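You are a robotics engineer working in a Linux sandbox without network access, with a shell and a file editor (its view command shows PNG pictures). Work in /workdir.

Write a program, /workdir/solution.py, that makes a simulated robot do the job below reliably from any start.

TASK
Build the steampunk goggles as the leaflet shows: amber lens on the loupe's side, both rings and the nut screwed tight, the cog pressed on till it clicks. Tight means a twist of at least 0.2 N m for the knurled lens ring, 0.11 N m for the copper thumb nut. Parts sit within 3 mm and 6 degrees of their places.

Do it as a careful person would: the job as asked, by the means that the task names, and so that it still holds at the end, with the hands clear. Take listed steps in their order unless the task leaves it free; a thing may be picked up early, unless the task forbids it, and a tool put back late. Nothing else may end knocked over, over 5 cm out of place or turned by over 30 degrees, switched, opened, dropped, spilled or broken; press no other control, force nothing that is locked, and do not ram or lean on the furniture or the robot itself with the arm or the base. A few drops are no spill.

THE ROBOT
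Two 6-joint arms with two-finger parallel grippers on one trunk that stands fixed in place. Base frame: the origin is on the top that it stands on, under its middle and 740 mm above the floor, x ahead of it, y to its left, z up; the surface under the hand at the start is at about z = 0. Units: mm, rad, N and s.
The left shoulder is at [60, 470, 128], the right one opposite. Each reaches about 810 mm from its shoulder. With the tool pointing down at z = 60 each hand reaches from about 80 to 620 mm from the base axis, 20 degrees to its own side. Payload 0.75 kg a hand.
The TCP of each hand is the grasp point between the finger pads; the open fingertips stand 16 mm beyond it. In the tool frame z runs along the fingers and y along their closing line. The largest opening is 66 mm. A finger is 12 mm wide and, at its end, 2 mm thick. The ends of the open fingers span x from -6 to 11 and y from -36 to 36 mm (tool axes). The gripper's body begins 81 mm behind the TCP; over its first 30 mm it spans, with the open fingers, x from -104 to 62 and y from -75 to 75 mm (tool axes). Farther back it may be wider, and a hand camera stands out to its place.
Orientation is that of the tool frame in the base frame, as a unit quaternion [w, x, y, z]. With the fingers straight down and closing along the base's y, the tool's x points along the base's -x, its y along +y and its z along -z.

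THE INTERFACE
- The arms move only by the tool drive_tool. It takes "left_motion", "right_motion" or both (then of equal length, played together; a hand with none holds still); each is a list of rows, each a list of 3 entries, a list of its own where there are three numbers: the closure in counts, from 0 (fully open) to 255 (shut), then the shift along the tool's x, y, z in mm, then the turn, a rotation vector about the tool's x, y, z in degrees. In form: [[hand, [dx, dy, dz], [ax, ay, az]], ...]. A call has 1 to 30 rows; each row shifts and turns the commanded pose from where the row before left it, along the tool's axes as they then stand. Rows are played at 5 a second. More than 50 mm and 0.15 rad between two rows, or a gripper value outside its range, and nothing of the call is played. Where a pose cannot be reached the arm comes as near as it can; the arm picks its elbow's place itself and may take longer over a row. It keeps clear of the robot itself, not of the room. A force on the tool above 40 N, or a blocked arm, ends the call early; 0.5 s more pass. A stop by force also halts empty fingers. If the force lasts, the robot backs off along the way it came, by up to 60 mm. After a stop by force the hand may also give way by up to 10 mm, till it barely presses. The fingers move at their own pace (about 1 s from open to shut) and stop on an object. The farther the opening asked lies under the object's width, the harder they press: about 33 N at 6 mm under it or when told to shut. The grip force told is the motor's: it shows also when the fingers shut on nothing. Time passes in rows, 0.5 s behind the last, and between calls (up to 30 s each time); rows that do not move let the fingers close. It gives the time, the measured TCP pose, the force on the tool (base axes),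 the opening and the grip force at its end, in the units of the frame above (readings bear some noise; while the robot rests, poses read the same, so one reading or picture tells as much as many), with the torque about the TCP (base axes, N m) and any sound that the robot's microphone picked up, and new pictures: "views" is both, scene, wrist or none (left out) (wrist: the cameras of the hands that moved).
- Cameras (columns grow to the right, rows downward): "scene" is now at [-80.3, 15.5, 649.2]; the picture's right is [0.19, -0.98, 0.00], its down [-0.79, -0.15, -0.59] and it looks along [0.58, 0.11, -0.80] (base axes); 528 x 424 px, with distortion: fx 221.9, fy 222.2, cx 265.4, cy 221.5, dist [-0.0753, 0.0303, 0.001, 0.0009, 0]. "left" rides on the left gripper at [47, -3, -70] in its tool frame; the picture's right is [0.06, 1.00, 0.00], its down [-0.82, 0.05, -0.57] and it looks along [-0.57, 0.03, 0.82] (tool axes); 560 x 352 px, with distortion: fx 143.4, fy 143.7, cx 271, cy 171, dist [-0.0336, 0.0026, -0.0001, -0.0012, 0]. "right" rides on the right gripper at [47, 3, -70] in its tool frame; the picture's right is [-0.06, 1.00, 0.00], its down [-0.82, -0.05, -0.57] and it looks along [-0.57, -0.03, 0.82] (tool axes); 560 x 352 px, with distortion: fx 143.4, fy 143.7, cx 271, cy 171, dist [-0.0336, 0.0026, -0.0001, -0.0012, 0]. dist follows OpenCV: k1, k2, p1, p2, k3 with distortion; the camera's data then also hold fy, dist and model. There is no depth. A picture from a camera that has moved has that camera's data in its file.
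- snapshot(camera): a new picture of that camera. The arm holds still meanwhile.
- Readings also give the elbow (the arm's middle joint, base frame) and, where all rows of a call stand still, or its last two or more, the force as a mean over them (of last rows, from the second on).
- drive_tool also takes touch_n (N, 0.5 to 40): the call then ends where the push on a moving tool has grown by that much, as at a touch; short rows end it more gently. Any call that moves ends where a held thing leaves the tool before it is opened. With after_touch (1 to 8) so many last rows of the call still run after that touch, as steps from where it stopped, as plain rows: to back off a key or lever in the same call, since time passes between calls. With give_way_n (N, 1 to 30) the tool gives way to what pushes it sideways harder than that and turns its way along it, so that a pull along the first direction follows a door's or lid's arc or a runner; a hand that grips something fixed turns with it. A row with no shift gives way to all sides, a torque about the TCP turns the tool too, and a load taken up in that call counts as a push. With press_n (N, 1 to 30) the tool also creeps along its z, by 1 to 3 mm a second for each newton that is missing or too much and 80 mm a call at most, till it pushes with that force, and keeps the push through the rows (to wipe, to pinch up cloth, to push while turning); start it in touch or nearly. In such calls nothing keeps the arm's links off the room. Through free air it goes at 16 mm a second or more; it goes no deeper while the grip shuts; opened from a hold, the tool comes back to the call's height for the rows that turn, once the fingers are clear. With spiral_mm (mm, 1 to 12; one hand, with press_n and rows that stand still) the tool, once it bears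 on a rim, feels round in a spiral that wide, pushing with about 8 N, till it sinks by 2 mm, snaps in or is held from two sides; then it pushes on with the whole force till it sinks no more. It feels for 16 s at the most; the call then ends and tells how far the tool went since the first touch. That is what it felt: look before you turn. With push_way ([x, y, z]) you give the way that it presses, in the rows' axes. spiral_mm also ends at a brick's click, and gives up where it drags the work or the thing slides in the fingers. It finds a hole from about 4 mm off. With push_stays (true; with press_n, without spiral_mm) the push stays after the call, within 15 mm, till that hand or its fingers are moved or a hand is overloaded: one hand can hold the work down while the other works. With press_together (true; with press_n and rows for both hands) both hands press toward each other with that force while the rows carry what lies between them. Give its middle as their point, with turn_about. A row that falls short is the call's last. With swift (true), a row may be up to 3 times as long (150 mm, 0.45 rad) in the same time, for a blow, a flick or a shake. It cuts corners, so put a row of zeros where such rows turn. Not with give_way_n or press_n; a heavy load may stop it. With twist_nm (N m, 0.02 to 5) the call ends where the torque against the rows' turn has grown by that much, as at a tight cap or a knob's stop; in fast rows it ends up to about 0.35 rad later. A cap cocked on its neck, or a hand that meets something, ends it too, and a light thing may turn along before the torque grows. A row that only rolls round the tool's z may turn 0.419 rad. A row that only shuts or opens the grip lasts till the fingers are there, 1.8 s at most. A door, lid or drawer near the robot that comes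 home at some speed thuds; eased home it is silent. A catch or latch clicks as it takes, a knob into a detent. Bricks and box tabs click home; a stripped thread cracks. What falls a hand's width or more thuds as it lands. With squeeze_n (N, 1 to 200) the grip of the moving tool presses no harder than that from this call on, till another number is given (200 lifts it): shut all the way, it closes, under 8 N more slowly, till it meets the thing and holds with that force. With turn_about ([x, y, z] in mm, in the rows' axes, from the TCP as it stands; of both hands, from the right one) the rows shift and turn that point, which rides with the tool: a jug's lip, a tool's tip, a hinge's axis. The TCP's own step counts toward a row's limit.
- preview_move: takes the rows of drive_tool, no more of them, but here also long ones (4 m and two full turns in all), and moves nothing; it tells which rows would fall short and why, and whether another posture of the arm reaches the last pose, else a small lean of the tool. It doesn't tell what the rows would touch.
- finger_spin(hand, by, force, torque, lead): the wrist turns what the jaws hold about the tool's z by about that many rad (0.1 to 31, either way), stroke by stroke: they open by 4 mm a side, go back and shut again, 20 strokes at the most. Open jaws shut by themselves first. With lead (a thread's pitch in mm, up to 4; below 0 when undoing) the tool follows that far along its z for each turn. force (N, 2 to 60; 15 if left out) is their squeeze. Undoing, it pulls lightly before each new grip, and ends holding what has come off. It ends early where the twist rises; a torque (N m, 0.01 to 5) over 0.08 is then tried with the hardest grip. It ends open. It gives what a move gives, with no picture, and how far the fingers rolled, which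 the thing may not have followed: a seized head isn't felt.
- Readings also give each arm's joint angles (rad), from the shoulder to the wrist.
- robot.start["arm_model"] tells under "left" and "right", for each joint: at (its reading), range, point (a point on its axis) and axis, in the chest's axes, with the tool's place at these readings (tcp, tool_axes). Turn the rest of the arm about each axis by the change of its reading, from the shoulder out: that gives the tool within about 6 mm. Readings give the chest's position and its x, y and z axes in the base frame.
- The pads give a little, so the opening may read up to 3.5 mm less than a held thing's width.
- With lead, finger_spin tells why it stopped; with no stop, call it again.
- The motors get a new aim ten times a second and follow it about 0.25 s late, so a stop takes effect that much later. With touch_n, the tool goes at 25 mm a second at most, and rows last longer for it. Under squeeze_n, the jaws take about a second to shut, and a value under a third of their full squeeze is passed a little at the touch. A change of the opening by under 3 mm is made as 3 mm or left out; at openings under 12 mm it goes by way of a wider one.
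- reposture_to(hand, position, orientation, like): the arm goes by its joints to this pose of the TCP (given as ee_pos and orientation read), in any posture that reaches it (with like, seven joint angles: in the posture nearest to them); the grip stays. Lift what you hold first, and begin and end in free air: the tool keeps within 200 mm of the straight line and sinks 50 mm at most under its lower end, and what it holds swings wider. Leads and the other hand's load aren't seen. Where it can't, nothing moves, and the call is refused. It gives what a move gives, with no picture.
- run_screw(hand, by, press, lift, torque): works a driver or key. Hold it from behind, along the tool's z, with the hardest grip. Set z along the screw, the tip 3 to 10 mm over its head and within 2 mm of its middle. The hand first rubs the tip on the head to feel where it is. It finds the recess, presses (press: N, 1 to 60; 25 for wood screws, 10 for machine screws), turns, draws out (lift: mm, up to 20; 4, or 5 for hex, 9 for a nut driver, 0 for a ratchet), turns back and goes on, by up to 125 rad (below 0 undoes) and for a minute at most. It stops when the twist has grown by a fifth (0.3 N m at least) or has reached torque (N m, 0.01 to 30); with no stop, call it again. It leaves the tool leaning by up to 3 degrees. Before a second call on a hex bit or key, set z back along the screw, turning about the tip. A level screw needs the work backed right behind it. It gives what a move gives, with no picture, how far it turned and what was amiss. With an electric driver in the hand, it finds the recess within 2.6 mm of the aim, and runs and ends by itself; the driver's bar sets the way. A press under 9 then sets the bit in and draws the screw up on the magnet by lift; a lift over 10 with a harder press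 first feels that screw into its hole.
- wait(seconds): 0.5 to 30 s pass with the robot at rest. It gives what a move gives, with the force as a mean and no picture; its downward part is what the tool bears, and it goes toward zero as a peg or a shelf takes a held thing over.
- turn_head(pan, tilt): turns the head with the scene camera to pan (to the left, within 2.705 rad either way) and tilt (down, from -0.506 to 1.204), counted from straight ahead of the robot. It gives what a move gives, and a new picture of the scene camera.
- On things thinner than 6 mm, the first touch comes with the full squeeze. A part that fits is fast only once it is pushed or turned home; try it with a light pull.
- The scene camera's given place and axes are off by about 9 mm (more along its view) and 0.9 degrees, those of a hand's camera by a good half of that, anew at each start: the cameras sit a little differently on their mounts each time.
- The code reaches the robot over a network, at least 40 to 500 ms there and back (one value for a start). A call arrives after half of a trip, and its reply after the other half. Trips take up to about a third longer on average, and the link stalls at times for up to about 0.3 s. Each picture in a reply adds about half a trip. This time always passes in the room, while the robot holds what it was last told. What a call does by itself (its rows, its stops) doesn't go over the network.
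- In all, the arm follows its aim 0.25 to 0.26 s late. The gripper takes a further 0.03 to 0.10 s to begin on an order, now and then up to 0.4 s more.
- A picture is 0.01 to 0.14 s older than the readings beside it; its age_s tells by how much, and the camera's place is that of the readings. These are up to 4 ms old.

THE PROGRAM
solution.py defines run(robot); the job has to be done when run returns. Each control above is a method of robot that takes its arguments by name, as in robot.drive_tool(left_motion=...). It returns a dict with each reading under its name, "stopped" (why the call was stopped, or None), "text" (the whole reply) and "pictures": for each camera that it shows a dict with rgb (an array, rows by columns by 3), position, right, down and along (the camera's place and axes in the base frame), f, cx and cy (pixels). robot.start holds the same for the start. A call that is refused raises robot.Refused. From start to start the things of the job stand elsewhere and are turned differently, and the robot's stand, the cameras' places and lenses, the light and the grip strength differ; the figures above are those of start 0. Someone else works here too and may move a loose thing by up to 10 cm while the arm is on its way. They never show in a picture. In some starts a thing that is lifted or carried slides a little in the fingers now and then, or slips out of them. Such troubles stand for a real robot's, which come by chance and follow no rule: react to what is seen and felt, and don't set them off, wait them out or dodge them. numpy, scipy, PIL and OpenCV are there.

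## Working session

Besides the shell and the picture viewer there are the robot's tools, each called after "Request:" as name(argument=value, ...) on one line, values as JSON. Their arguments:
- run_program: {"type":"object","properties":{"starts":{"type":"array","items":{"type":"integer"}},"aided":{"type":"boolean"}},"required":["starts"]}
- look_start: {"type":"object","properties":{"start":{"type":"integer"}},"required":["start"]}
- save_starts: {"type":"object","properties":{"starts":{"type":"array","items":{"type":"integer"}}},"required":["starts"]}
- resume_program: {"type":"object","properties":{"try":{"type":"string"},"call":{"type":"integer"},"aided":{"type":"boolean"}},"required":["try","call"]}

Start 0 reads:
clock: 0.0
left_ee_pos: [355.1, 339.7, 279.7]
left_orientation: [-0.008, 0.001, 1.0, 0.005]
left_ft_force: [-0.2, 0.6, 0.3]
left_ft_torque: [-0.03, 0.01, -0.01]
left_gripper_width: 66.0
left_grip_force: 0.1
left_joint angles: [0.417, -0.096, 0.0, 1.51, 0.0, 1.747, 0.415]
left_elbow: [88.0, 458.1, 431.9]
right_ee_pos: [286.5, -25.7, 224.8]
right_orientation: [-0.005, -0.004, 1.0, -0.01]
right_ft_force: [0.1, -0.5, -0.8]
right_ft_torque: [-0.03, -0.01, 0.02]
right_gripper_width: 66.0
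right_grip_force: 0.1
right_joint angles: [1.1, 0.576, 0.0, 0.735, 0.002, 1.855, 1.089]
right_elbow: [156.9, -280.1, 347.1]
chest position: [-0.0, -0.1, 128.1]
chest axes: [[1.0, 0.0004, 0.0], [-0.0004, 1.0, 0.0], [0.0, 0.0, 1.0]]
head pan, tilt: [0.192, 0.934]
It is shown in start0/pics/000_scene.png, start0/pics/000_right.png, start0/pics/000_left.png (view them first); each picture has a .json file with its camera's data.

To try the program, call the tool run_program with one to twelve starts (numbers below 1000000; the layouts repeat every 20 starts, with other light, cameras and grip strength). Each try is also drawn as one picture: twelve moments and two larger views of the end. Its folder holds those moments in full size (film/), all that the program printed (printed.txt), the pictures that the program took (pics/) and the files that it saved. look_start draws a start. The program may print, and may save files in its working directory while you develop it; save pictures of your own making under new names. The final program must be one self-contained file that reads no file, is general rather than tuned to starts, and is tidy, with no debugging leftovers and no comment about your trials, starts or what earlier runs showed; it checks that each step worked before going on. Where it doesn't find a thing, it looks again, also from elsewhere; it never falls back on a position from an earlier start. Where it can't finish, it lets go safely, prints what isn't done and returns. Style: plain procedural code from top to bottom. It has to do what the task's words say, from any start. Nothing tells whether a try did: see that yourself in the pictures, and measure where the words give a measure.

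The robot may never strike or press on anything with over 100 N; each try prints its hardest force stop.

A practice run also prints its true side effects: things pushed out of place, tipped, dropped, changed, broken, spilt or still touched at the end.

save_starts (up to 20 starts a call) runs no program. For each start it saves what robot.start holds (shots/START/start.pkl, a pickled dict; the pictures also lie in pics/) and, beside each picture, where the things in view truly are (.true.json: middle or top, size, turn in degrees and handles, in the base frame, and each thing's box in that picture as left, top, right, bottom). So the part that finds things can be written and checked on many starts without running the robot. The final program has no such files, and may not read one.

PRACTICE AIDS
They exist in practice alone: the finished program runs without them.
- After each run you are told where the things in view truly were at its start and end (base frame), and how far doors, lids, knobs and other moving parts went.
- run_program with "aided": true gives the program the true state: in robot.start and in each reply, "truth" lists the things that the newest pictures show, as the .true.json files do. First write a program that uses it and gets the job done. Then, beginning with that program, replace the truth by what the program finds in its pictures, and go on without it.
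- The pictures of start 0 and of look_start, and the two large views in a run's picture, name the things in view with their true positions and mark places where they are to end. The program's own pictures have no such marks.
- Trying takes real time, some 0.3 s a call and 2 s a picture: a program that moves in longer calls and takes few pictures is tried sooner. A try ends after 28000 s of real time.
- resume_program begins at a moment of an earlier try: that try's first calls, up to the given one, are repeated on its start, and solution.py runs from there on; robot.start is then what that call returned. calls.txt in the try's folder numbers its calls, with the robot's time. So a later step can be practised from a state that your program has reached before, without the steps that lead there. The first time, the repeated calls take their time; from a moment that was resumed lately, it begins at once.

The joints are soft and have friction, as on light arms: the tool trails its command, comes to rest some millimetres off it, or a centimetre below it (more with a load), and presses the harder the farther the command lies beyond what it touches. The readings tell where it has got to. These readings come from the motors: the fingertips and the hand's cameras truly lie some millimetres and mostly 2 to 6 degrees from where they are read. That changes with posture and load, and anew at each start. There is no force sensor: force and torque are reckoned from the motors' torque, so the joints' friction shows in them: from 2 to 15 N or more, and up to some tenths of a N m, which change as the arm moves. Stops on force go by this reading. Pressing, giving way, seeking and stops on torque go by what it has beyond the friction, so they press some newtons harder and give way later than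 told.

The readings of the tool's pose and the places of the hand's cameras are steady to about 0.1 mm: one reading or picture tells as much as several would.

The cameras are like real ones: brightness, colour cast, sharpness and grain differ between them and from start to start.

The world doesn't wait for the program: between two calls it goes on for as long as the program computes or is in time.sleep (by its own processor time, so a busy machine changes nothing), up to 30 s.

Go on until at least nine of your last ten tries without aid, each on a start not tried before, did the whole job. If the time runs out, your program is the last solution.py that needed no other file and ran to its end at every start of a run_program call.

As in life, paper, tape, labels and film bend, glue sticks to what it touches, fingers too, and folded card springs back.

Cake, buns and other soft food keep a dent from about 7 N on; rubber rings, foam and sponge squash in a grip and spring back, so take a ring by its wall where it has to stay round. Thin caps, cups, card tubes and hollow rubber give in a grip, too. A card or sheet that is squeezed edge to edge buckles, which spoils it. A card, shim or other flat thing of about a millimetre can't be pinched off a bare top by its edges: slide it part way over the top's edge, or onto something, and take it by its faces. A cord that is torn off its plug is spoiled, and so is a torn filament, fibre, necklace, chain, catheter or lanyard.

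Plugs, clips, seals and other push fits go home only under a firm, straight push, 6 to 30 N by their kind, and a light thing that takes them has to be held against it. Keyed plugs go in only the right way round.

```bash
cd /workdir; ls -laR . | head -50; cat start0/pics/*.json | head -150; nproc; free -g; python3 --version; pip list 2>/dev/null
```

```text
.:
total 16
drwxr-xr-x  4 agent agent 4096 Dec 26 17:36 .
drwxr-xr-x 22 root  root  4096 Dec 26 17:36 ..
drwxr-xr-x  2 agent agent 4096 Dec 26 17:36 pics
drwxr-xr-x  3 agent agent 4096 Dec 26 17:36 start0

./pics:
total 8
drwxr-xr-x 2 agent agent 4096 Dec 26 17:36 .
drwxr-xr-x 4 agent agent 4096 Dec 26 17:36 ..

./start0:
total 12
drwxr-xr-x 3 agent agent 4096 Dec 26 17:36 .
drwxr-xr-x 4 agent agent 4096 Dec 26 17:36 ..
drwxr-xr-x 2 agent agent 4096 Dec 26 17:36 pics

./start0/pics:
total 904
drwxr-xr-x 2 agent agent   4096 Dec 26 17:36 .
drwxr-xr-x 3 agent agent   4096 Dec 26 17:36 ..
-rw-r--r-- 1 agent agent    273 Jan  1  1970 000_left.json
-rw-r--r-- 1 agent agent 292802 Jan  1  1970 000_left.png
-rw-r--r-- 1 agent agent    276 Jan  1  1970 000_right.json
-rw-r--r-- 1 agent agent 276938 Jan  1  1970 000_right.png
-rw-r--r-- 1 agent agent    270 Jan  1  1970 000_scene.json
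-rw-r--r-- 1 agent agent 329804 Jan  1  1970 000_scene.png
{"position": [309.5, 336.0, 350.3], "right": [-0.0594, 0.9981, 0.011], "down": [0.8253, 0.043, 0.5631], "along": [0.5616, 0.0424, -0.8263], "f": 143.4, "cx": 271.0, "cy": 171.0, "fy": 143.7, "dist": [-0.0336, 0.0026, -0.0001, -0.0012, 0], "model": "radial", "age_s": 0.108}{"position": [240.2, -21.7, 295.7], "right": [0.0492, 0.9986, -0.0188], "down": [0.8227, -0.0299, 0.5677], "along": [0.5663, -0.0434, -0.8231], "f": 143.4, "cx": 271.0, "cy": 171.0, "fy": 143.7, "dist": [-0.0336, 0.0026, -0.0001, -0.0012, 0], "model": "radial", "age_s": 0.11}{"position": [-80.3, 15.5, 649.2], "right": [0.1919, -0.9814, 0.0], "down": [-0.7891, -0.1543, -0.5946], "along": [0.5836, 0.1141, -0.804], "f": 221.9, "cx": 265.4, "cy": 221.5, "fy": 222.2, "dist": [-0.0753, 0.0303, 0.001, 0.0009, 0], "model": "radial", "age_s": 0.104}2
               total        used        free      shared  buff/cache   available
Mem:               3           0           3           0           0           3
Swap:              0           0           0
Python 3.13.15
```

View /workdir/start0/pics/000_scene.png

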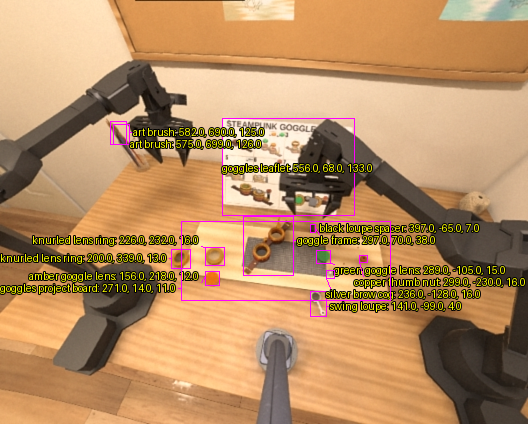

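View /workdir/start0/pics/000_right.png

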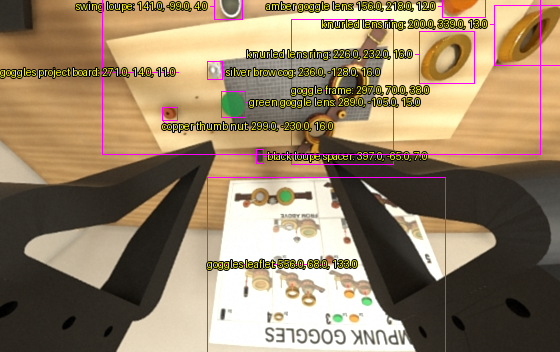

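View /workdir/start0/pics/000_left.png

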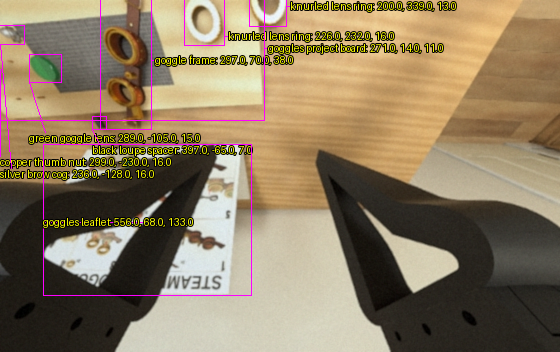

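Request:
save_starts(starts=[0,1,2,3,4,5,6,7,8,9,10,11,12,13,14,15,16,17,18,19])

```text
shots/0: start.pkl, pics/000_scene.true.json, pics/000_right.true.json, pics/000_left.true.json
shots/1: start.pkl, pics/000_scene.true.json, pics/000_right.true.json, pics/000_left.true.json
shots/2: start.pkl, pics/000_scene.true.json, pics/000_right.true.json, pics/000_left.true.json
shots/3: start.pkl, pics/000_scene.true.json, pics/000_right.true.json, pics/000_left.true.json
shots/4: start.pkl, pics/000_scene.true.json, pics/000_right.true.json, pics/000_left.true.json
shots/5: start.pkl, pics/000_scene.true.json, pics/000_right.true.json, pics/000_left.true.json
shots/6: start.pkl, pics/000_scene.true.json, pics/000_right.true.json, pics/000_left.true.json
shots/7: start.pkl, pics/000_scene.true.json, pics/000_right.true.json, pics/000_left.true.json
shots/8: start.pkl, pics/000_scene.true.json, pics/000_right.true.json, pics/000_left.true.json
shots/9: start.pkl, pics/000_scene.true.json, pics/000_right.true.json, pics/000_left.true.json
shots/10: start.pkl, pics/000_scene.true.json, pics/000_right.true.json, pics/000_left.true.json
shots/11: start.pkl, pics/000_scene.true.json, pics/000_right.true.json, pics/000_left.true.json
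shots/12: start.pkl, pics/000_scene.true.json, pics/000_right.true.json, pics/000_left.true.json
shots/13: start.pkl, pics/000_scene.true.json, pics/000_right.true.json, pics/000_left.true.json
shots/14: start.pkl, pics/000_scene.true.json, pics/000_right.true.json, pics/000_left.true.json
shots/15: start.pkl, pics/000_scene.true.json, pics/000_right.true.json, pics/000_left.true.json
shots/16: start.pkl, pics/000_scene.true.json, pics/000_right.true.json, pics/000_left.true.json
shots/17: start.pkl, pics/000_scene.true.json, pics/000_right.true.json, pics/000_left.true.json
shots/18: start.pkl, pics/000_scene.true.json, pics/000_right.true.json, pics/000_left.true.json
shots/19: start.pkl, pics/000_scene.true.json, pics/000_right.true.json, pics/000_left.true.json
```

```bash
cd /workdir; ls -R shots | head -40; python3 -c "
import numpy, scipy, cv2, PIL; print(numpy.__version__, scipy.__version__, cv2.__version__, PIL.__version__)"; python3 -c "import matplotlib; print(matplotlib.__version__)"; python3 -c "import sklearn"; python3 -c "import torch"; which gcc g++ cc
```

```text
shots:
0
1
10
11
12
13
14
15
16
17
18
19
2
3
4
5
6
7
8
9

shots/0:
pics
start.pkl

shots/0/pics:
000_left.json
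000_left.png
000_left.true.json
000_right.json
000_right.png
000_right.true.json
000_scene.json
000_scene.png
000_scene.true.json

shots/1:
pics
start.pkl
2.3.5 1.16.1 4.12.0 12.3.0Traceback (most recent call last):
  File "<string>", line 1, in <module>
    import matplotlib; print(matplotlib.__version__)
    ^^^^^^^^^^^^^^^^^
ModuleNotFoundError: No module named 'matplotlib'
Traceback (most recent call last):
  File "<string>", line 1, in <module>
    import sklearn
ModuleNotFoundError: No module named 'sklearn'
Traceback (most recent call last):
  File "<string>", line 1, in <module>
    import torch
ModuleNotFoundError: No module named 'torch'
which: no gcc in (/usr/local/sbin:/usr/local/bin:/usr/sbin:/usr/bin:/sbin:/bin)
which: no g++ in (/usr/local/sbin:/usr/local/bin:/usr/sbin:/usr/bin:/sbin:/bin)
which: no cc in (/usr/local/sbin:/usr/local/bin:/usr/sbin:/usr/bin:/sbin:/bin)
```

```bash
cd /workdir; cat shots/0/pics/000_scene.true.json; python3 -c "
import pickle
d=pickle.load(open('shots/0/start.pkl','rb'))
for k,v in d.items():
    if k=='pictures':
        for c,p in v.items(): print(c,{a:(b if a!='rgb' else b.shape) for a,b in p.items()})
    else: print(k,repr(v))
"
```

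```text
{"time_s": 0.0, "things": [{"name": "goggle frame", "centre": [297.0, 70.0, 38.0], "size": [236.0, 54.0, 55.0], "yaw": -26.0, "tilt": 0, "foot_top_z": [10.0, 65.0], "box": [243, 216, 293, 275]}, {"name": "green goggle lens", "centre": [289.0, -105.0, 15.0], "size": [42.0, 42.0, 9.0], "yaw": -85.0, "tilt": 0, "foot_top_z": [10.0, 19.0], "box": [316, 250, 330, 263]}, {"name": "amber goggle lens", "centre": [156.0, 218.0, 12.0], "size": [42.0, 42.0, 9.0], "yaw": 171.0, "tilt": 22, "foot_top_z": [-2.0, 25.0], "box": [205, 271, 219, 285]}, {"name": "black loupe spacer", "centre": [397.0, -65.0, 7.0], "size": [14.0, 14.0, 26.0], "yaw": -89.0, "tilt": 90, "foot_top_z": [-3.0, 16.0], "box": [310, 224, 315, 232]}, {"name": "swing loupe", "centre": [141.0, -99.0, 4.0], "size": [69.0, 30.0, 8.0], "yaw": 28.0, "tilt": 0, "foot_top_z": [0.0, 8.0], "box": [310, 291, 326, 316]}, {"name": "knurled lens ring", "centre": [226.0, 232.0, 16.0], "size": [58.0, 58.0, 14.0], "yaw": 85.0, "tilt": 0, "foot_top_z": [9.0, 24.0], "box": [205, 247, 224, 265]}, {"name": "knurled lens ring", "centre": [200.0, 339.0, 13.0], "size": [58.0, 58.0, 14.0], "yaw": 43.0, "tilt": 12, "foot_top_z": [-2.0, 28.0], "box": [171, 249, 190, 268]}, {"name": "copper thumb nut", "centre": [299.0, -230.0, 16.0], "size": [22.0, 22.0, 14.0], "yaw": 90.0, "tilt": 0, "foot_top_z": [9.0, 23.0], "box": [359, 255, 367, 262]}, {"name": "silver brow cog", "centre": [236.0, -128.0, 16.0], "size": [22.0, 21.0, 14.0], "yaw": -40.0, "tilt": 0, "foot_top_z": [9.0, 23.0], "box": [326, 270, 334, 278]}, {"name": "goggles project board", "centre": [271.0, 14.0, 11.0], "size": [620.0, 200.0, 21.0], "yaw": -87.0, "tilt": 0, "foot_top_z": [0.0, 21.0], "box": [181, 221, 390, 300]}, {"name": "goggles leaflet", "centre": [556.0, 68.0, 133.0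], "size": [420.0, 193.0, 265.0], "yaw": -87.0, "tilt": 0, "foot_top_z": [0.0, 265.0], "box": [222, 118, 354, 215]}, {"name": "art brush", "centre": [582.0, 690.0, 125.0], "size": [225.0, 9.0, 10.0], "yaw": -176.0, "tilt": 95, "foot_top_z": [13.0, 236.0], "box": [113, 124, 129, 144]}, {"name": "art brush", "centre": [575.0, 699.0, 126.0], "size": [225.0, 9.0, 10.0], "yaw": -162.0, "tilt": 89, "foot_top_z": [14.0, 239.0], "box": [110, 121, 126, 144]}]}stopped None
text 'clock: 0.0\nleft_ee_pos: [355.1, 339.7, 279.7]\nleft_orientation: [-0.008, 0.001, 1.0, 0.005]\nleft_ft_force: [-0.2, 0.6, 0.3]\nleft_ft_torque: [-0.03, 0.01, -0.01]\nleft_gripper_width: 66.0\nleft_grip_force: 0.1\nleft_joint angles: [0.417, -0.096, 0.0, 1.51, 0.0, 1.747, 0.415]\nleft_elbow: [88.0, 458.1, 431.9]\nright_ee_pos: [286.5, -25.7, 224.8]\nright_orientation: [-0.005, -0.004, 1.0, -0.01]\nright_ft_force: [0.1, -0.5, -0.8]\nright_ft_torque: [-0.03, -0.01, 0.02]\nright_gripper_width: 66.0\nright_grip_force: 0.1\nright_joint angles: [1.1, 0.576, 0.0, 0.735, 0.002, 1.855, 1.089]\nright_elbow: [156.9, -280.1, 347.1]\nchest position: [-0.0, -0.1, 128.1]\nchest axes: [[1.0, 0.0004, 0.0], [-0.0004, 1.0, 0.0], [0.0, 0.0, 1.0]]\nhead pan, tilt: [0.192, 0.934]'
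clock 0.0
left_ee_pos [355.1, 339.7, 279.7]
left_orientation [-0.008, 0.001, 1.0, 0.005]
left_ft_force [-0.2, 0.6, 0.3]
left_ft_torque [-0.03, 0.01, -0.01]
left_gripper_width 66.0
left_grip_force 0.1
left_joint angles [0.417, -0.096, 0.0, 1.51, 0.0, 1.747, 0.415]
left_elbow [88.0, 458.1, 431.9]
right_ee_pos [286.5, -25.7, 224.8]
right_orientation [-0.005, -0.004, 1.0, -0.01]
right_ft_force [0.1, -0.5, -0.8]
right_ft_torque [-0.03, -0.01, 0.02]
right_gripper_width 66.0
right_grip_force 0.1
right_joint angles [1.1, 0.576, 0.0, 0.735, 0.002, 1.855, 1.089]
right_elbow [156.9, -280.1, 347.1]
chest position [-0.0, -0.1, 128.1]
chest axes [[1.0, 0.0004, 0.0], [-0.0004, 1.0, 0.0], [0.0, 0.0, 1.0]]
head pan, tilt [0.192, 0.934]
scene {'position': array([-80.3,  15.5, 649.2]), 'right': array([ 0.1919, -0.9814,  0.    ]), 'down': array([-0.7891, -0.1543, -0.5946]), 'along': array([ 0.5836,  0.1141, -0.804 ]), 'f': 221.9, 'cx': 265.4, 'cy': 221.5, 'fy': 222.2, 'dist': array([-0.0753,  0.0303,  0.001 ,  0.0009,  0.    ]), 'model': 'radial', 'age_s': 0.104, 'rgb': (424, 528, 3)}
right {'position': array([240.2, -21.7, 295.7]), 'right': array([ 0.0492,  0.9986, -0.0188]), 'down': array([ 0.8227, -0.0299,  0.5677]), 'along': array([ 0.5663, -0.0434, -0.8231]), 'f': 143.4, 'cx': 271.0, 'cy': 171.0, 'fy': 143.7, 'dist': array([-0.0336,  0.0026, -0.0001, -0.0012,  0.    ]), 'model': 'radial', 'age_s': 0.11, 'rgb': (352, 560, 3)}
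left {'position': array([309.5, 336. , 350.3]), 'right': array([-0.0594,  0.9981,  0.011 ]), 'down': array([0.8253, 0.043 , 0.5631]), 'along': array([ 0.5616,  0.0424, -0.8263]), 'f': 143.4, 'cx': 271.0, 'cy': 171.0, 'fy': 143.7, 'dist': array([-0.0336,  0.0026, -0.0001, -0.0012,  0.    ]), 'model': 'radial', 'age_s': 0.108, 'rgb': (352, 560, 3)}
arm_model {'left': {'at': [0.41713, -0.09634, 0.0, 1.51023, -0.00087, 1.74707, 0.41469], 'range': [[-3.05433, 3.05433], [-1.81514, 1.22173], [0.0, 0.0], [0.03491, 3.10669], [-3.05433, 3.05433], [-1.8326, 2.19911], [-3.05433, 3.05433]], 'point': [[60.0, 470.0, -48.0], [60.0, 470.0, 0.0], [60.0, 470.0, 0.0], [87.8, 457.7, 304.4], [268.4, 377.6, 335.6], [358.7, 337.6, 351.3], [356.9, 338.5, 246.5]], 'axis': [[0.0, 0.0, -1.0], [0.4051, 0.9143, 0.0], [0.0, 0.0, 0.0], [0.4051, 0.9143, 0.0], [-0.903, 0.4002, -0.1563], [0.405, 0.9143, 0.0008], [0.0173, -0.0086, 0.9998]], 'slides': [False, False, False, False, False, False, False], 'tcp': [355.3, 339.3, 151.6], 'tool_axes': [[-0.9999, 0.0014, 0.0166], [0.0015, 1.0, 0.0086], [-0.0165, 0.0086, -0.9998]]}, 'right': {'at': [1.09903, 0.57544, 0.0, 0.73461, 0.00157, 1.85459, 1.08943], 'range': [[-3.05433, 3.05433], [-1.81514, 1.22173], [0.0, 0.0], [0.03491, 3.10669], [-3.05433, 3.05433], [-1.8326, 2.19911], [-3.05433, 3.05433]], 'point': [[60.0, -470.0, -48.0], [60.0, -470.0, 0.0], [60.0, -470.0, 0.0], [156.9, -280.1, 219.3], [244.7, -108.0, 270.9], [288.7, -21.9, 296.7], [287.4, -24.0, 192.0]], 'axis': [[0.0, 0.0, 1.0], [-0.8907, 0.4545, 0.0], [0.0, 0.0, 0.0], [-0.8907, 0.4545, 0.0], [0.4392, 0.8606, 0.2579], [-0.8909, 0.4542, 0.0016], [-0.0118, -0.0197, -0.9997]], 'slides': [False, False, False, False, False, False, False], 'tcp': [286.4, -25.8, 97.0], 'tool_axes': [[-0.9999, -0.0091, 0.0112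], [-0.0093, 0.9998, -0.0196], [-0.011, -0.0197, -0.9997]]}}
```

```bash
cd /workdir; mkdir -p v; python3 -c "
import cv2,numpy as np
for g in range(0,20,4):
    ims=[cv2.imread(f'shots/{i}/pics/000_scene.png') for i in range(g,g+4)]
    print([i.shape for i in ims])
    ims=[cv2.resize(i,(792,636),interpolation=cv2.INTER_CUBIC) for i in ims]
    cv2.imwrite(f'v/scenes{g}.png',np.vstack([np.hstack(ims[:2]),np.hstack(ims[2:])]))
"
```

```text
[(424, 528, 3), (424, 528, 3), (424, 528, 3), (424, 528, 3)]
[(424, 528, 3), (424, 528, 3), (424, 528, 3), (424, 528, 3)]
[(424, 528, 3), (424, 528, 3), (424, 528, 3), (424, 528, 3)]
[(424, 528, 3), (424, 528, 3), (424, 528, 3), (424, 528, 3)]
[(424, 528, 3), (424, 528, 3), (424, 528, 3), (424, 528, 3)]
```

View /workdir/v/scenes0.png

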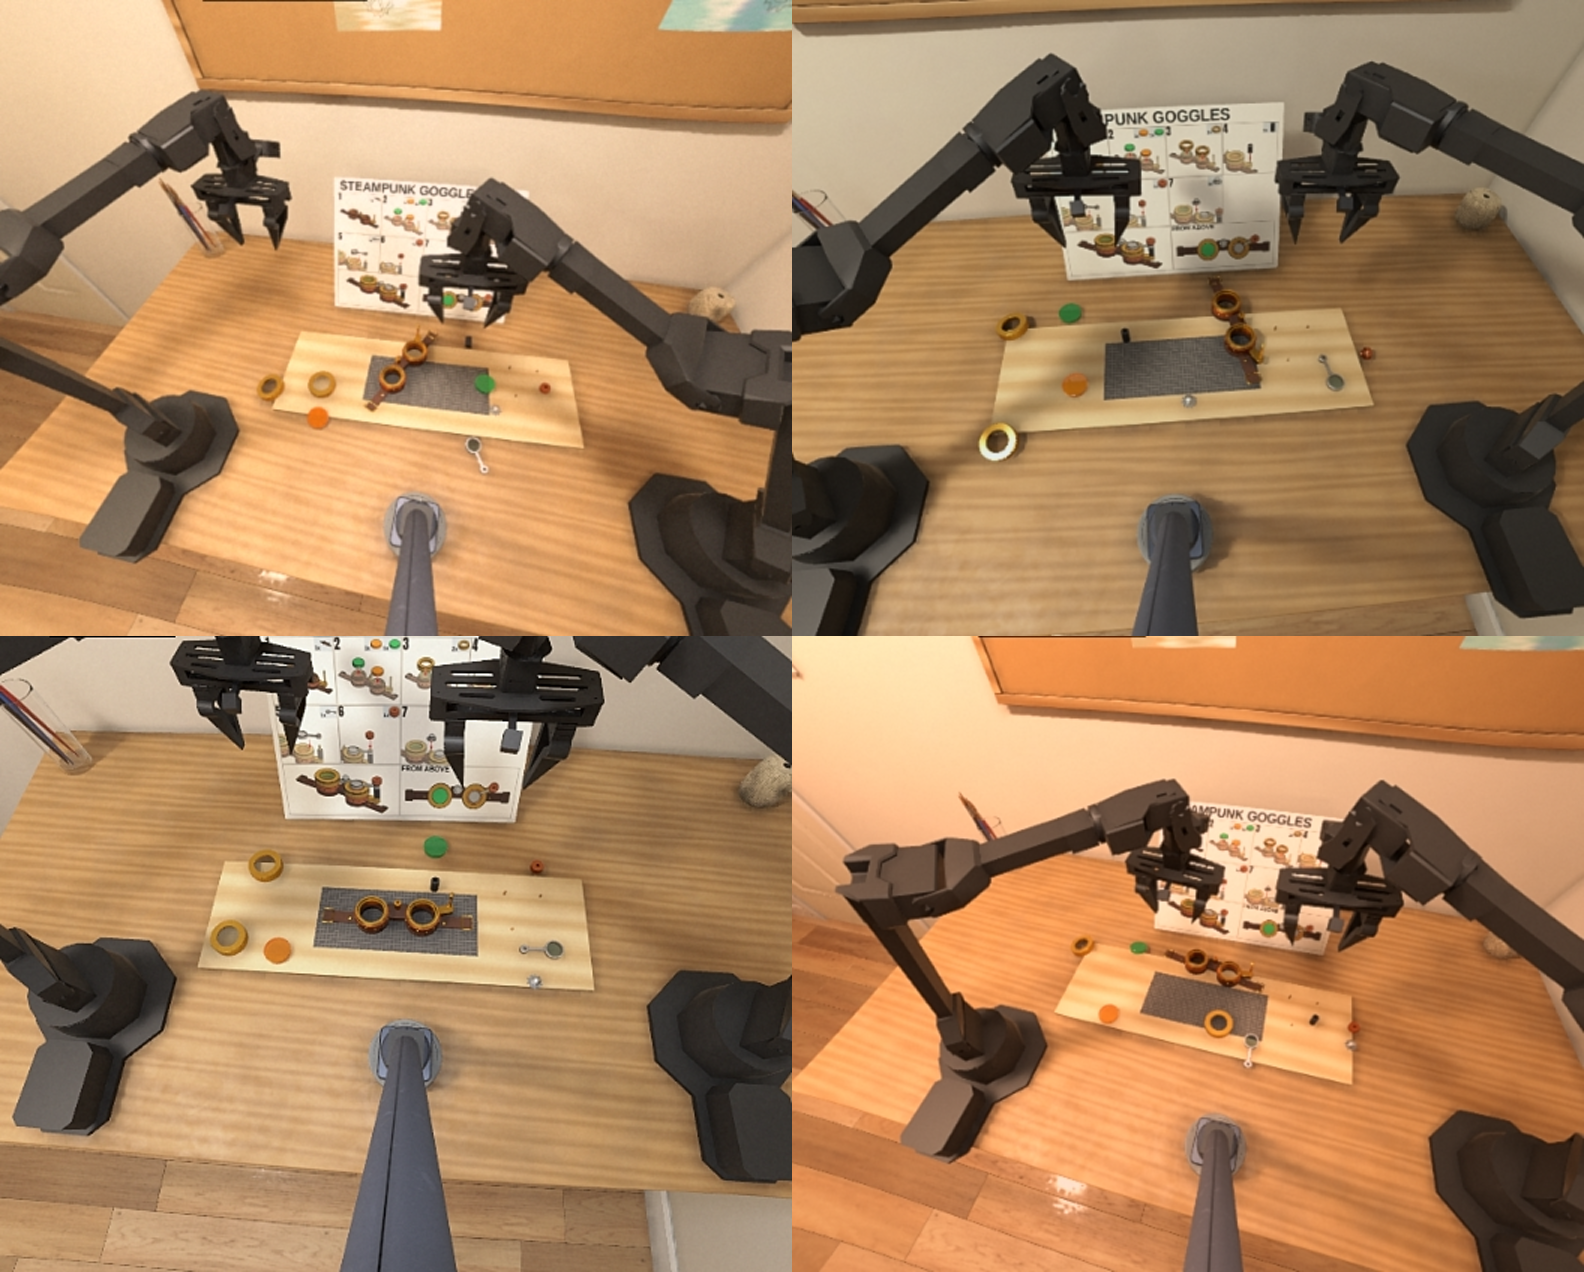

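```bash
cd /workdir; python3 -c "
import json
for i in range(20):
    t={}
    for c in ['scene','left','right']:
        for o in json.load(open(f'shots/{i}/pics/000_{c}.true.json'))['things']:
            t[(o['name'],tuple(o['centre']))]=o
    print('--',i)
    for k,o in sorted(t.items()):
        if any(w in o['name'] for w in ['goggle','loupe','ring','nut','cog']):
            print('  ',o['name'][-12:],[int(x) for x in o['centre']],int(o['yaw']),'t%d'%o['tilt'] if o['tilt'] else '', [int(x) for x in o['size']] if i<3 or 'frame' in o['name'] or 'board' in o['name'] else '', end=';')
    print([o['name'] for o in t.values() if not any(w in o['name'] for w in ['goggle','loupe','ring','nut','cog'])])
"
```

```text
-- 0
    goggle lens [156, 218, 12] 171 t22 [42, 42, 9];   loupe spacer [397, -65, 7] -89 t90 [14, 14, 26];   er thumb nut [299, -230, 16] 90  [22, 22, 14];   goggle frame [297, 70, 38] -26  [236, 54, 55];   gles leaflet [556, 68, 133] -87  [420, 193, 265];   roject board [271, 14, 11] -87  [620, 200, 21];    goggle lens [289, -105, 15] -85  [42, 42, 9];   ed lens ring [200, 339, 13] 43 t12 [58, 58, 14];   ed lens ring [226, 232, 16] 85  [58, 58, 14];   ver brow cog [236, -128, 16] -40  [22, 21, 14];   swing loupe [141, -99, 4] 28  [69, 30, 8];['art brush', 'art brush']
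-- 1
    goggle lens [244, 152, 14] -105  [42, 42, 9];   loupe spacer [330, 67, 23] -156 t5 [14, 14, 26];   er thumb nut [266, -350, 11] -7 t90 [22, 22, 14];   goggle frame [343, -124, 37] -170 t1 [236, 54, 55];   gles leaflet [580, -25, 133] -90  [420, 193, 265];   roject board [270, -25, 11] -90  [620, 200, 21];    goggle lens [401, 174, 5] 49  [42, 42, 9];   ed lens ring [154, 265, 13] 165 t12 [58, 58, 14];   ed lens ring [373, 276, 13] 66 t12 [58, 58, 14];   ver brow cog [202, -34, 16] 117  [22, 21, 14];   swing loupe [234, -276, 13] -168  [69, 30, 8];[]
-- 2
    goggle lens [154, 209, 14] -122  [42, 42, 9];   loupe spacer [283, -33, 22] -137  [14, 14, 26];   er thumb nut [338, -208, 7] 179  [22, 22, 14];   goggle frame [220, 25, 38] -90  [236, 54, 55];   gles leaflet [524, 38, 133] -88  [420, 193, 265];   roject board [220, 25, 11] -90  [620, 200, 21];    goggle lens [371, -33, 5] -80  [42, 42, 9];   ed lens ring [170, 290, 16] -90  [58, 58, 14];   ed lens ring [308, 256, 16] 18  [58, 58, 14];   ver brow cog [128, -192, 16] 21  [22, 21, 14];   swing loupe [181, -205, 13] -88  [69, 30, 8];[]
-- 3
    goggle lens [196, 267, 14] 102  ;   loupe spacer [277, -152, 22] -118  ;   er thumb nut [281, -234, 16] -177  ;   goggle frame [357, 77, 37] -102 t1 [236, 54, 55];   gles leaflet [557, 40, 133] -88  ;   roject board [269, 75, 11] -91  [620, 200, 21];    goggle lens [381, 264, 10] 62 t18 ;   ed lens ring [226, 38, 17] 39  ;   ed lens ring [354, 398, 13] 32 t12 ;   ver brow cog [244, -230, 16] -3  ;   swing loupe [185, -33, 13] 0 t3 ;[]
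-- 4
    goggle lens [220, 67, 14] 139 t2 ;   loupe spacer [387, -291, 13] 162  ;   er thumb nut [340, -372, 16] 46  ;   goggle frame [315, -21, 38] -99  [236, 54, 55];   gles leaflet [572, -108, 133] -92  ;   roject board [270, -75, 11] -90  [620, 200, 21];    goggle lens [423, 58, 5] -90  ;   ed lens ring [210, 231, 16] -176  ;   ed lens ring [361, 157, 16] -169  ;   ver brow cog [226, -198, 17] 81  ;   swing loupe [146, -208, 9] -10 t9 ;[]
-- 5
    goggle lens [205, 252, 14] -141  ;   loupe spacer [375, -5, 13] 142  ;   er thumb nut [275, -265, 16] 145  ;   goggle frame [220, 25, 38] -90  [236, 54, 55];   gles leaflet [514, 97, 133] -92  ;   roject board [220, 25, 11] -90  [620, 200, 21];    goggle lens [294, 89, 14] 162 t1 ;   ed lens ring [104, 302, 13] 156 t12 ;   ed lens ring [312, 283, 16] 40  ;   ver brow cog [144, 77, 16] 120  ;   swing loupe [183, -276, 13] 150  ;['art brush', 'art brush', 'tall glass']
-- 6
    goggle lens [209, 93, 14] 104 t2 ;   loupe spacer [313, -218, 22] -22  ;   er thumb nut [306, -288, 16] -48  ;   goggle frame [299, -80, 38] -140  [236, 54, 55];   gles leaflet [559, 25, 133] -93  ;   roject board [270, -25, 11] -90  [620, 200, 21];    goggle lens [295, 193, 14] 167  ;   ed lens ring [194, 284, 15] -45 t16 ;   ed lens ring [306, 288, 16] -169 t18 ;   ver brow cog [150, -146, 7] 13  ;   swing loupe [219, -289, 13] -72  ;[]
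-- 7
    goggle lens [150, 144, 9] 136 t13 ;   loupe spacer [384, 118, 13] -1  ;   er thumb nut [390, -257, 7] -114  ;   goggle frame [358, -35, 37] 97  [236, 54, 55];   gles leaflet [568, 10, 133] -90  ;   roject board [270, -25, 11] -90  [620, 200, 21];    goggle lens [290, 196, 14] -18  ;   ed lens ring [160, 277, 13] 124 t11 ;   ed lens ring [276, 288, 16] -107 t18 ;   ver brow cog [200, -47, 16] -52  ;   swing loupe [188, -258, 13] 139  ;[]
-- 8
    goggle lens [170, 105, 14] -90  ;   loupe spacer [346, -272, 13] -110  ;   er thumb nut [260, -372, 16] -17  ;   goggle frame [270, -25, 37] 35 t1 [236, 54, 55];   gles leaflet [521, -130, 133] -90  ;   roject board [220, -75, 11] -90  [620, 200, 21];    goggle lens [317, -178, 14] -31  ;   ed lens ring [126, 248, 12] -47 t11 ;   ed lens ring [317, 158, 16] 106  ;   ver brow cog [199, -243, 16] 74  ;   swing loupe [115, -198, 10] -85 t33 ;[]
-- 9
    goggle lens [120, 155, 14] -90  ;   loupe spacer [279, -205, 13] -169  ;   er thumb nut [308, -312, 7] -98  ;   goggle frame [192, -67, 38] -147  [236, 54, 55];   gles leaflet [457, -78, 133] -85  ;   roject board [170, -25, 11] -90  [620, 200, 21];    goggle lens [200, 124, 14] 6 t1 ;   ed lens ring [81, 232, 16] -40  ;   ed lens ring [206, 278, 16] 103  ;   ver brow cog [115, -183, 16] -23  ;   swing loupe [159, -241, 13] 154  ;[]
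-- 10
    goggle lens [220, 155, 14] -90  ;   loupe spacer [406, -75, 13] 6  ;   er thumb nut [389, -315, 7] -124  ;   goggle frame [314, 50, 38] -74  [236, 54, 55];   gles leaflet [564, -8, 133] -90  ;   roject board [270, -25, 11] -90  [620, 200, 21];    goggle lens [423, -197, 5] 108  ;   ed lens ring [156, 246, 13] -136 t13 ;   ed lens ring [342, 288, 16] 5 t18 ;   ver brow cog [173, -200, 16] 61  ;   swing loupe [240, -194, 13] 74  ;[]
-- 11
    goggle lens [192, 165, 14] 81  ;   loupe spacer [305, -231, 22] 40  ;   er thumb nut [502, -261, 7] 18  ;   goggle frame [328, -75, 37] 130 t1 [236, 54, 55];   gles leaflet [574, 7, 133] -91  ;   roject board [266, -30, 11] -91  [620, 200, 21];    goggle lens [419, 157, 5] 135  ;   ed lens ring [182, 245, 16] -132  ;   ed lens ring [315, 291, 14] 10 t13 ;   ver brow cog [183, -109, 16] 138  ;   swing loupe [162, -208, 13] 45  ;[]
-- 12
    goggle lens [131, 133, 15] -61  ;   loupe spacer [204, -126, 22] -178  ;   er thumb nut [325, -262, 7] 137  ;   goggle frame [193, -15, 38] -32  [236, 54, 55];   gles leaflet [473, 27, 133] -89  ;   roject board [170, 25, 11] -90  [620, 200, 21];    goggle lens [330, 219, 5] -64  ;   ed lens ring [104, 333, 16] -77  ;   ed lens ring [216, 343, 14] 129 t15 ;   ver brow cog [111, -127, 16] -165  ;   swing loupe [125, -249, 13] -92  ;[]
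-- 13
    goggle lens [156, 136, 14] 25  ;   loupe spacer [244, -172, 22] -104  ;   er thumb nut [311, -286, 7] -145  ;   goggle frame [170, -25, 38] -90  [236, 54, 55];   gles leaflet [462, -69, 133] -93  ;   roject board [170, -25, 11] -90  [620, 200, 21];    goggle lens [250, -2, 14] -93  ;   ed lens ring [53, 271, 13] 64 t11 ;   ed lens ring [271, 277, 13] 166 t12 ;   ver brow cog [108, -66, 17] 96 t3 ;   swing loupe [152, -324, 13] 93  ;[]
-- 14
    goggle lens [232, 120, 14] -21  ;   loupe spacer [407, 77, 13] -137  ;   er thumb nut [405, -308, 7] -69  ;   goggle frame [297, -150, 38] -174  [236, 54, 55];   gles leaflet [557, -98, 133] -87  ;   roject board [266, -39, 11] -90  [620, 200, 21];    goggle lens [406, -25, 5] 65  ;   ed lens ring [150, 159, 13] 140 t12 ;   ed lens ring [261, 211, 16] -9  ;   ver brow cog [211, -64, 17] -97 t5 ;   swing loupe [230, 7, 14] 128  ;[]
-- 15
    goggle lens [182, 121, 15] -56  ;   loupe spacer [339, -187, 13] 82  ;   er thumb nut [230, -233, 16] 41  ;   goggle frame [254, 20, 38] 12  [236, 54, 55];   gles leaflet [521, -38, 133] -92  ;   roject board [217, 29, 11] -90  [620, 200, 21];    goggle lens [337, 223, 5] -13  ;   ed lens ring [150, 330, 16] -147  ;   ed lens ring [311, 331, 13] 173 t13 ;   ver brow cog [175, -71, 17] 21  ;   swing loupe [115, -125, 13] 71  ;[]
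-- 16
    goggle lens [170, 155, 14] -90  ;   loupe spacer [318, 8, 22] 60  ;   er thumb nut [296, -347, 11] 2 t90 ;   goggle frame [249, -129, 38] 138  [236, 54, 55];   gles leaflet [515, -62, 133] -93  ;   roject board [220, -25, 11] -90  [620, 200, 21];    goggle lens [335, 98, 10] 179 t15 ;   ed lens ring [137, 246, 16] 149  ;   ed lens ring [287, 238, 16] -90  ;   ver brow cog [110, -239, 11] -130 t29 ;   swing loupe [197, -308, 13] 131  ;[]
-- 17
    goggle lens [198, 151, 14] -76  ;   loupe spacer [369, -195, 22] 134  ;   er thumb nut [298, -327, 16] -113  ;   goggle frame [350, -98, 37] 1 t1 [236, 54, 55];   gles leaflet [580, -25, 133] -90  ;   roject board [270, -25, 11] -90  [620, 200, 21];    goggle lens [276, 69, 15] -170  ;   ed lens ring [238, 268, 16] -77  ;   ed lens ring [332, 297, 14] 94 t13 ;   ver brow cog [211, -290, 16] 150  ;   swing loupe [245, -191, 13] 25  ;[]
-- 18
    goggle lens [301, 157, 14] -99  ;   loupe spacer [398, -250, 13] 93  ;   er thumb nut [366, -402, 7] 56  ;   goggle frame [329, -85, 37] 129 t1 [236, 54, 55];   gles leaflet [563, -15, 133] -87  ;   roject board [270, -75, 11] -90  [620, 200, 21];    goggle lens [390, 122, 9] -60 t13 ;   ed lens ring [220, 245, 14] 115 t14 ;   ed lens ring [309, 233, 16] -85  ;   ver brow cog [187, -84, 16] -15  ;   swing loupe [178, -278, 13] -117  ;[]
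-- 19
    goggle lens [198, 78, 15] 140  ;   loupe spacer [327, -229, 13] 79  ;   er thumb nut [330, -271, 9] -98 t21 ;   goggle frame [281, -35, 37] 12 t1 [236, 54, 55];   gles leaflet [521, -58, 133] -90  ;   roject board [220, -25, 11] -90  [620, 200, 21];    goggle lens [330, 139, 11] 37 t18 ;   ed lens ring [116, 168, 15] -4 t17 ;   ed lens ring [328, 301, 12] -20 t10 ;   ver brow cog [150, -291, 16] -13  ;   swing loupe [108, -217, 10] -39 t13 ;[]
```

View /workdir/v/scenes4.png

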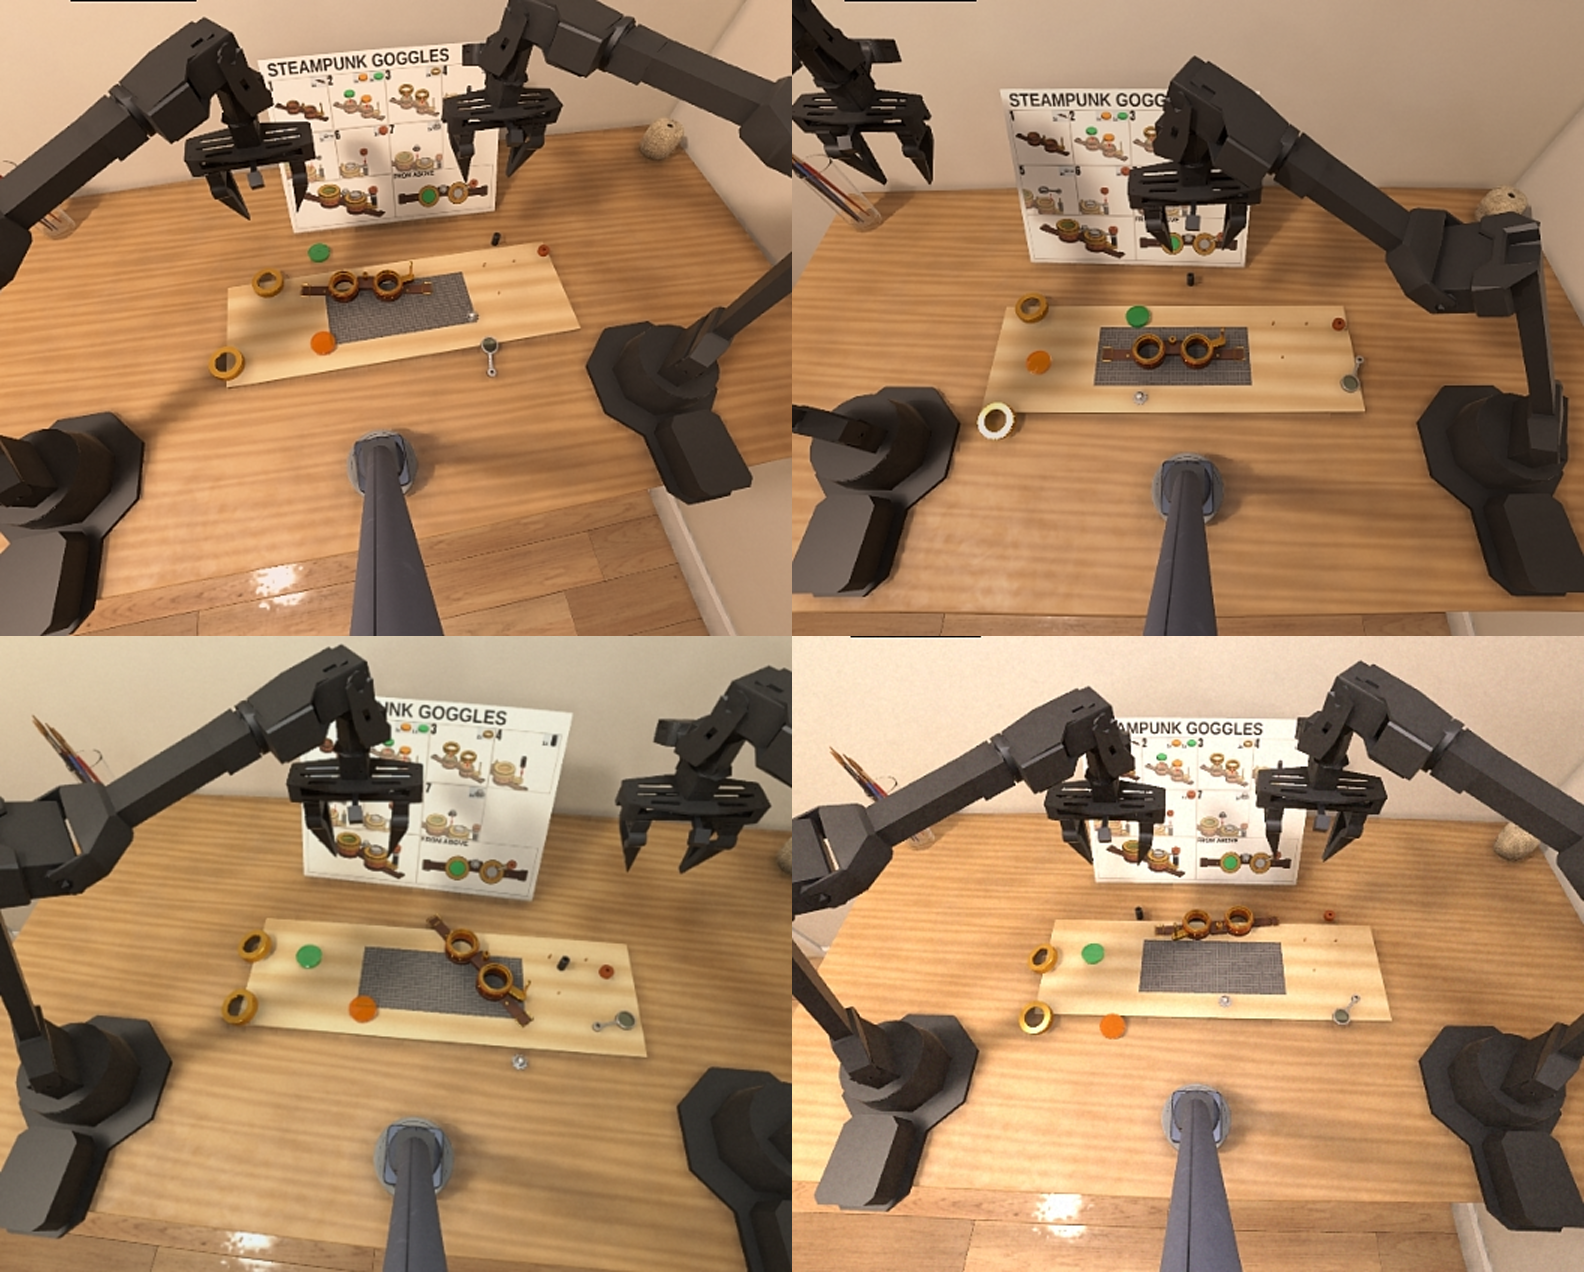

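```bash
cd /workdir; python3 -c "
import pickle
for i in range(20):
    d=pickle.load(open(f'shots/{i}/start.pkl','rb'))
    p=d['pictures']
    print(i,d['left_ee_pos'],d['right_ee_pos'],d['head pan, tilt'],p['scene']['position'],p['scene']['f'],p['left']['f'],p['left']['cx'],p['left']['cy'],p['left']['dist'][:2],p['left']['rgb'].shape, d['chest position'])
"
```

```text
0 [355.1, 339.7, 279.7] [286.5, -25.7, 224.8] [0.192, 0.934] [-80.3  15.5 649.2] 221.9 143.4 271.0 171.0 [-0.0336  0.0026] (352, 560, 3) [-0.0, -0.1, 128.1]
1 [342.6, 84.3, 246.6] [348.3, -230.7, 227.3] [-0.08, 0.969] [-81.4  -6.3 646.5] 289.3 143.4 271.0 171.0 [-0.0336  0.0026] (352, 560, 3) [-0.1, -0.0, 127.9]
2 [363.8, 205.4, 225.2] [275.5, -83.2, 268.8] [0.054, 1.201] [-99.5   3.3 630.3] 274.5 143.4 271.0 171.0 [-0.0336  0.0026] (352, 560, 3) [0.1, -0.0, 128.0]
3 [320.5, 148.7, 226.4] [273.9, -88.0, 272.6] [0.236, 0.963] [-83.   18.5 646.9] 225.3 143.4 271.0 171.0 [-0.0336  0.0026] (352, 560, 3) [-0.1, -0.1, 127.8]
4 [339.3, 94.9, 225.6] [353.6, -221.2, 226.8] [-0.175, 1.108] [-92.8 -11.8 636.1] 266.3 143.4 271.0 171.0 [-0.0336  0.0026] (352, 560, 3) [-0.1, -0.2, 127.9]
5 [388.6, 404.3, 258.7] [286.3, -11.1, 223.9] [0.0, 1.061] [-88.1   0.  639.5] 272.0 143.4 271.0 171.0 [-0.0336  0.0026] (352, 560, 3) [0.0, 0.2, 128.1]
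6 [340.8, 91.5, 225.0] [347.9, -274.9, 227.3] [0.089, 1.042] [-86.8   6.5 640.9] 301.2 143.4 271.0 171.0 [-0.0336  0.0026] (352, 560, 3) [-0.1, -0.1, 127.9]
7 [329.7, 125.6, 226.3] [323.5, -139.1, 251.6] [0.026, 1.059] [-87.8   1.9 639.7] 269.8 143.4 271.0 171.0 [-0.0336  0.0026] (352, 560, 3) [-0.1, 0.1, 128.0]
8 [342.4, 84.3, 225.2] [300.1, -186.9, 281.2] [-0.147, 1.091] [-91.1 -10.1 637.4] 246.5 143.4 271.0 171.0 [-0.0336  0.0026] (352, 560, 3) [0.0, 0.1, 127.8]
9 [286.2, 32.4, 261.7] [297.8, -190.1, 275.2] [0.141, 1.133] [-94.3   9.3 634.6] 220.9 143.4 271.0 171.0 [-0.0336  0.0026] (352, 560, 3) [-0.1, 0.1, 127.9]
10 [316.0, 158.4, 226.9] [339.6, -90.7, 225.0] [-0.033, 1.07] [-88.8  -2.4 638.8] 301.5 143.4 271.0 171.0 [-0.0336  0.0026] (352, 560, 3) [-0.2, 0.1, 128.0]
11 [331.7, 120.0, 225.8] [319.8, -147.9, 226.3] [0.051, 1.045] [-87.    3.7 640.6] 245.8 143.4 271.0 171.0 [-0.0336  0.0026] (352, 560, 3) [-0.0, 0.0, 128.1]
12 [323.8, 140.6, 225.6] [316.9, -152.4, 226.6] [0.164, 1.152] [-96.3  10.5 633.3] 296.1 143.4 271.0 171.0 [-0.0336  0.0026] (352, 560, 3) [0.0, 0.0, 127.9]
13 [328.3, 129.0, 225.3] [318.1, -152.3, 225.2] [-0.126, 1.161] [-96.6  -8.  632.7] 266.5 143.4 271.0 171.0 [-0.0336  0.0026] (352, 560, 3) [0.0, 0.0, 127.8]
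14 [320.4, 150.3, 260.5] [269.3, -102.1, 271.2] [-0.26, 1.063] [-90.6 -18.5 639.3] 220.5 143.4 271.0 171.0 [-0.0336  0.0026] (352, 560, 3) [0.1, 0.0, 128.1]
15 [305.2, 287.7, 342.3] [341.8, -80.0, 225.3] [0.089, 1.192] [-99.1   5.4 630.8] 243.9 143.4 271.0 171.0 [-0.0336  0.0026] (352, 560, 3) [-0.0, -0.1, 128.2]
16 [288.1, 1.1, 224.9] [372.1, -300.5, 273.3] [0.068, 0.977] [-81.9   5.3 645.8] 251.3 143.4 271.0 171.0 [-0.0336  0.0026] (352, 560, 3) [0.0, 0.2, 128.1]
17 [341.2, 87.1, 224.9] [293.8, -196.8, 292.0] [0.026, 1.007] [-84.    2.  643.5] 255.2 143.4 271.0 171.0 [-0.0336  0.0026] (352, 560, 3) [-0.0, -0.1, 127.9]
18 [325.9, 137.0, 226.1] [296.9, -191.9, 273.9] [-0.173, 0.93] [-79.8 -14.  649.5] 273.4 143.4 271.0 171.0 [-0.0336  0.0026] (352, 560, 3) [-0.0, -0.0, 127.9]
19 [347.8, 58.3, 224.9] [382.0, -336.0, 278.7] [0.122, 0.97] [-81.9   9.6 646.3] 271.6 143.4 271.0 171.0 [-0.0336  0.0026] (352, 560, 3) [0.2, -0.1, 128.0]
```

```bash
cd /workdir; cat > solution.py <<'EOF'
import numpy as np, pickle
from scipy.spatial.transform import Rotation as Rot
DOWN=np.diag([-1.,1,-1])
def pose(r,h):
    q=r[h+'_orientation']
    return np.array(r[h+'_ee_pos'],float), Rot.from_quat([q[1],q[2],q[3],q[0]]).as_matrix()
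def rows_to(p0,R0,p1,R1,grip,step=40,ang=0.13):
    rv=Rot.from_matrix(R0.T@R1).as_rotvec()
    n=int(max(1,np.ceil(np.linalg.norm(p1-p0)/step),np.ceil(np.linalg.norm(rv)/ang)))
    rows=[];R=R0
    for i in range(n):
        rows.append([grip,(R.T@(p1-p0)/n).tolist(),np.degrees(rv/n).tolist()])
        R=R@Rot.from_rotvec(rv/n).as_matrix()
    return rows
def run(robot):
    r=robot.start
    log=[]
    def go(h,p,R,grip=0,views='none'):
        nonlocal r
        p0,R0=pose(r,h)
        r=robot.drive_tool(**{h+'_motion':rows_to(p0,R0,np.array(p,float),R,grip)},views=views)
        p1,R1=pose(r,h)
        print(h,p,'->',p1,np.degrees(Rot.from_matrix(R1@R.T).as_rotvec()).round(1),r[h+'_ft_force'],r['stopped'],r['clock'])
        log.append(r)
    go('left',[250,400,220],DOWN)
    go('right',[230,-100,220],DOWN,views='both')
    print(r['text']); print(r.keys()); print(r.get('truth'))
    Ry=lambda a: Rot.from_euler('y',a,degrees=True).as_matrix()
    R=Ry(-55)@DOWN
    for z in (250,180,120):
        for y in (-110,-10,90,180):
            go('right',[400+ (z-120)*0.3,y,z],R,views='wrist')
    go('right',[230,-100,220],DOWN,views='both')
    pickle.dump(log,open('log.pkl','wb'))
EOF
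```

```text
(no output)
```

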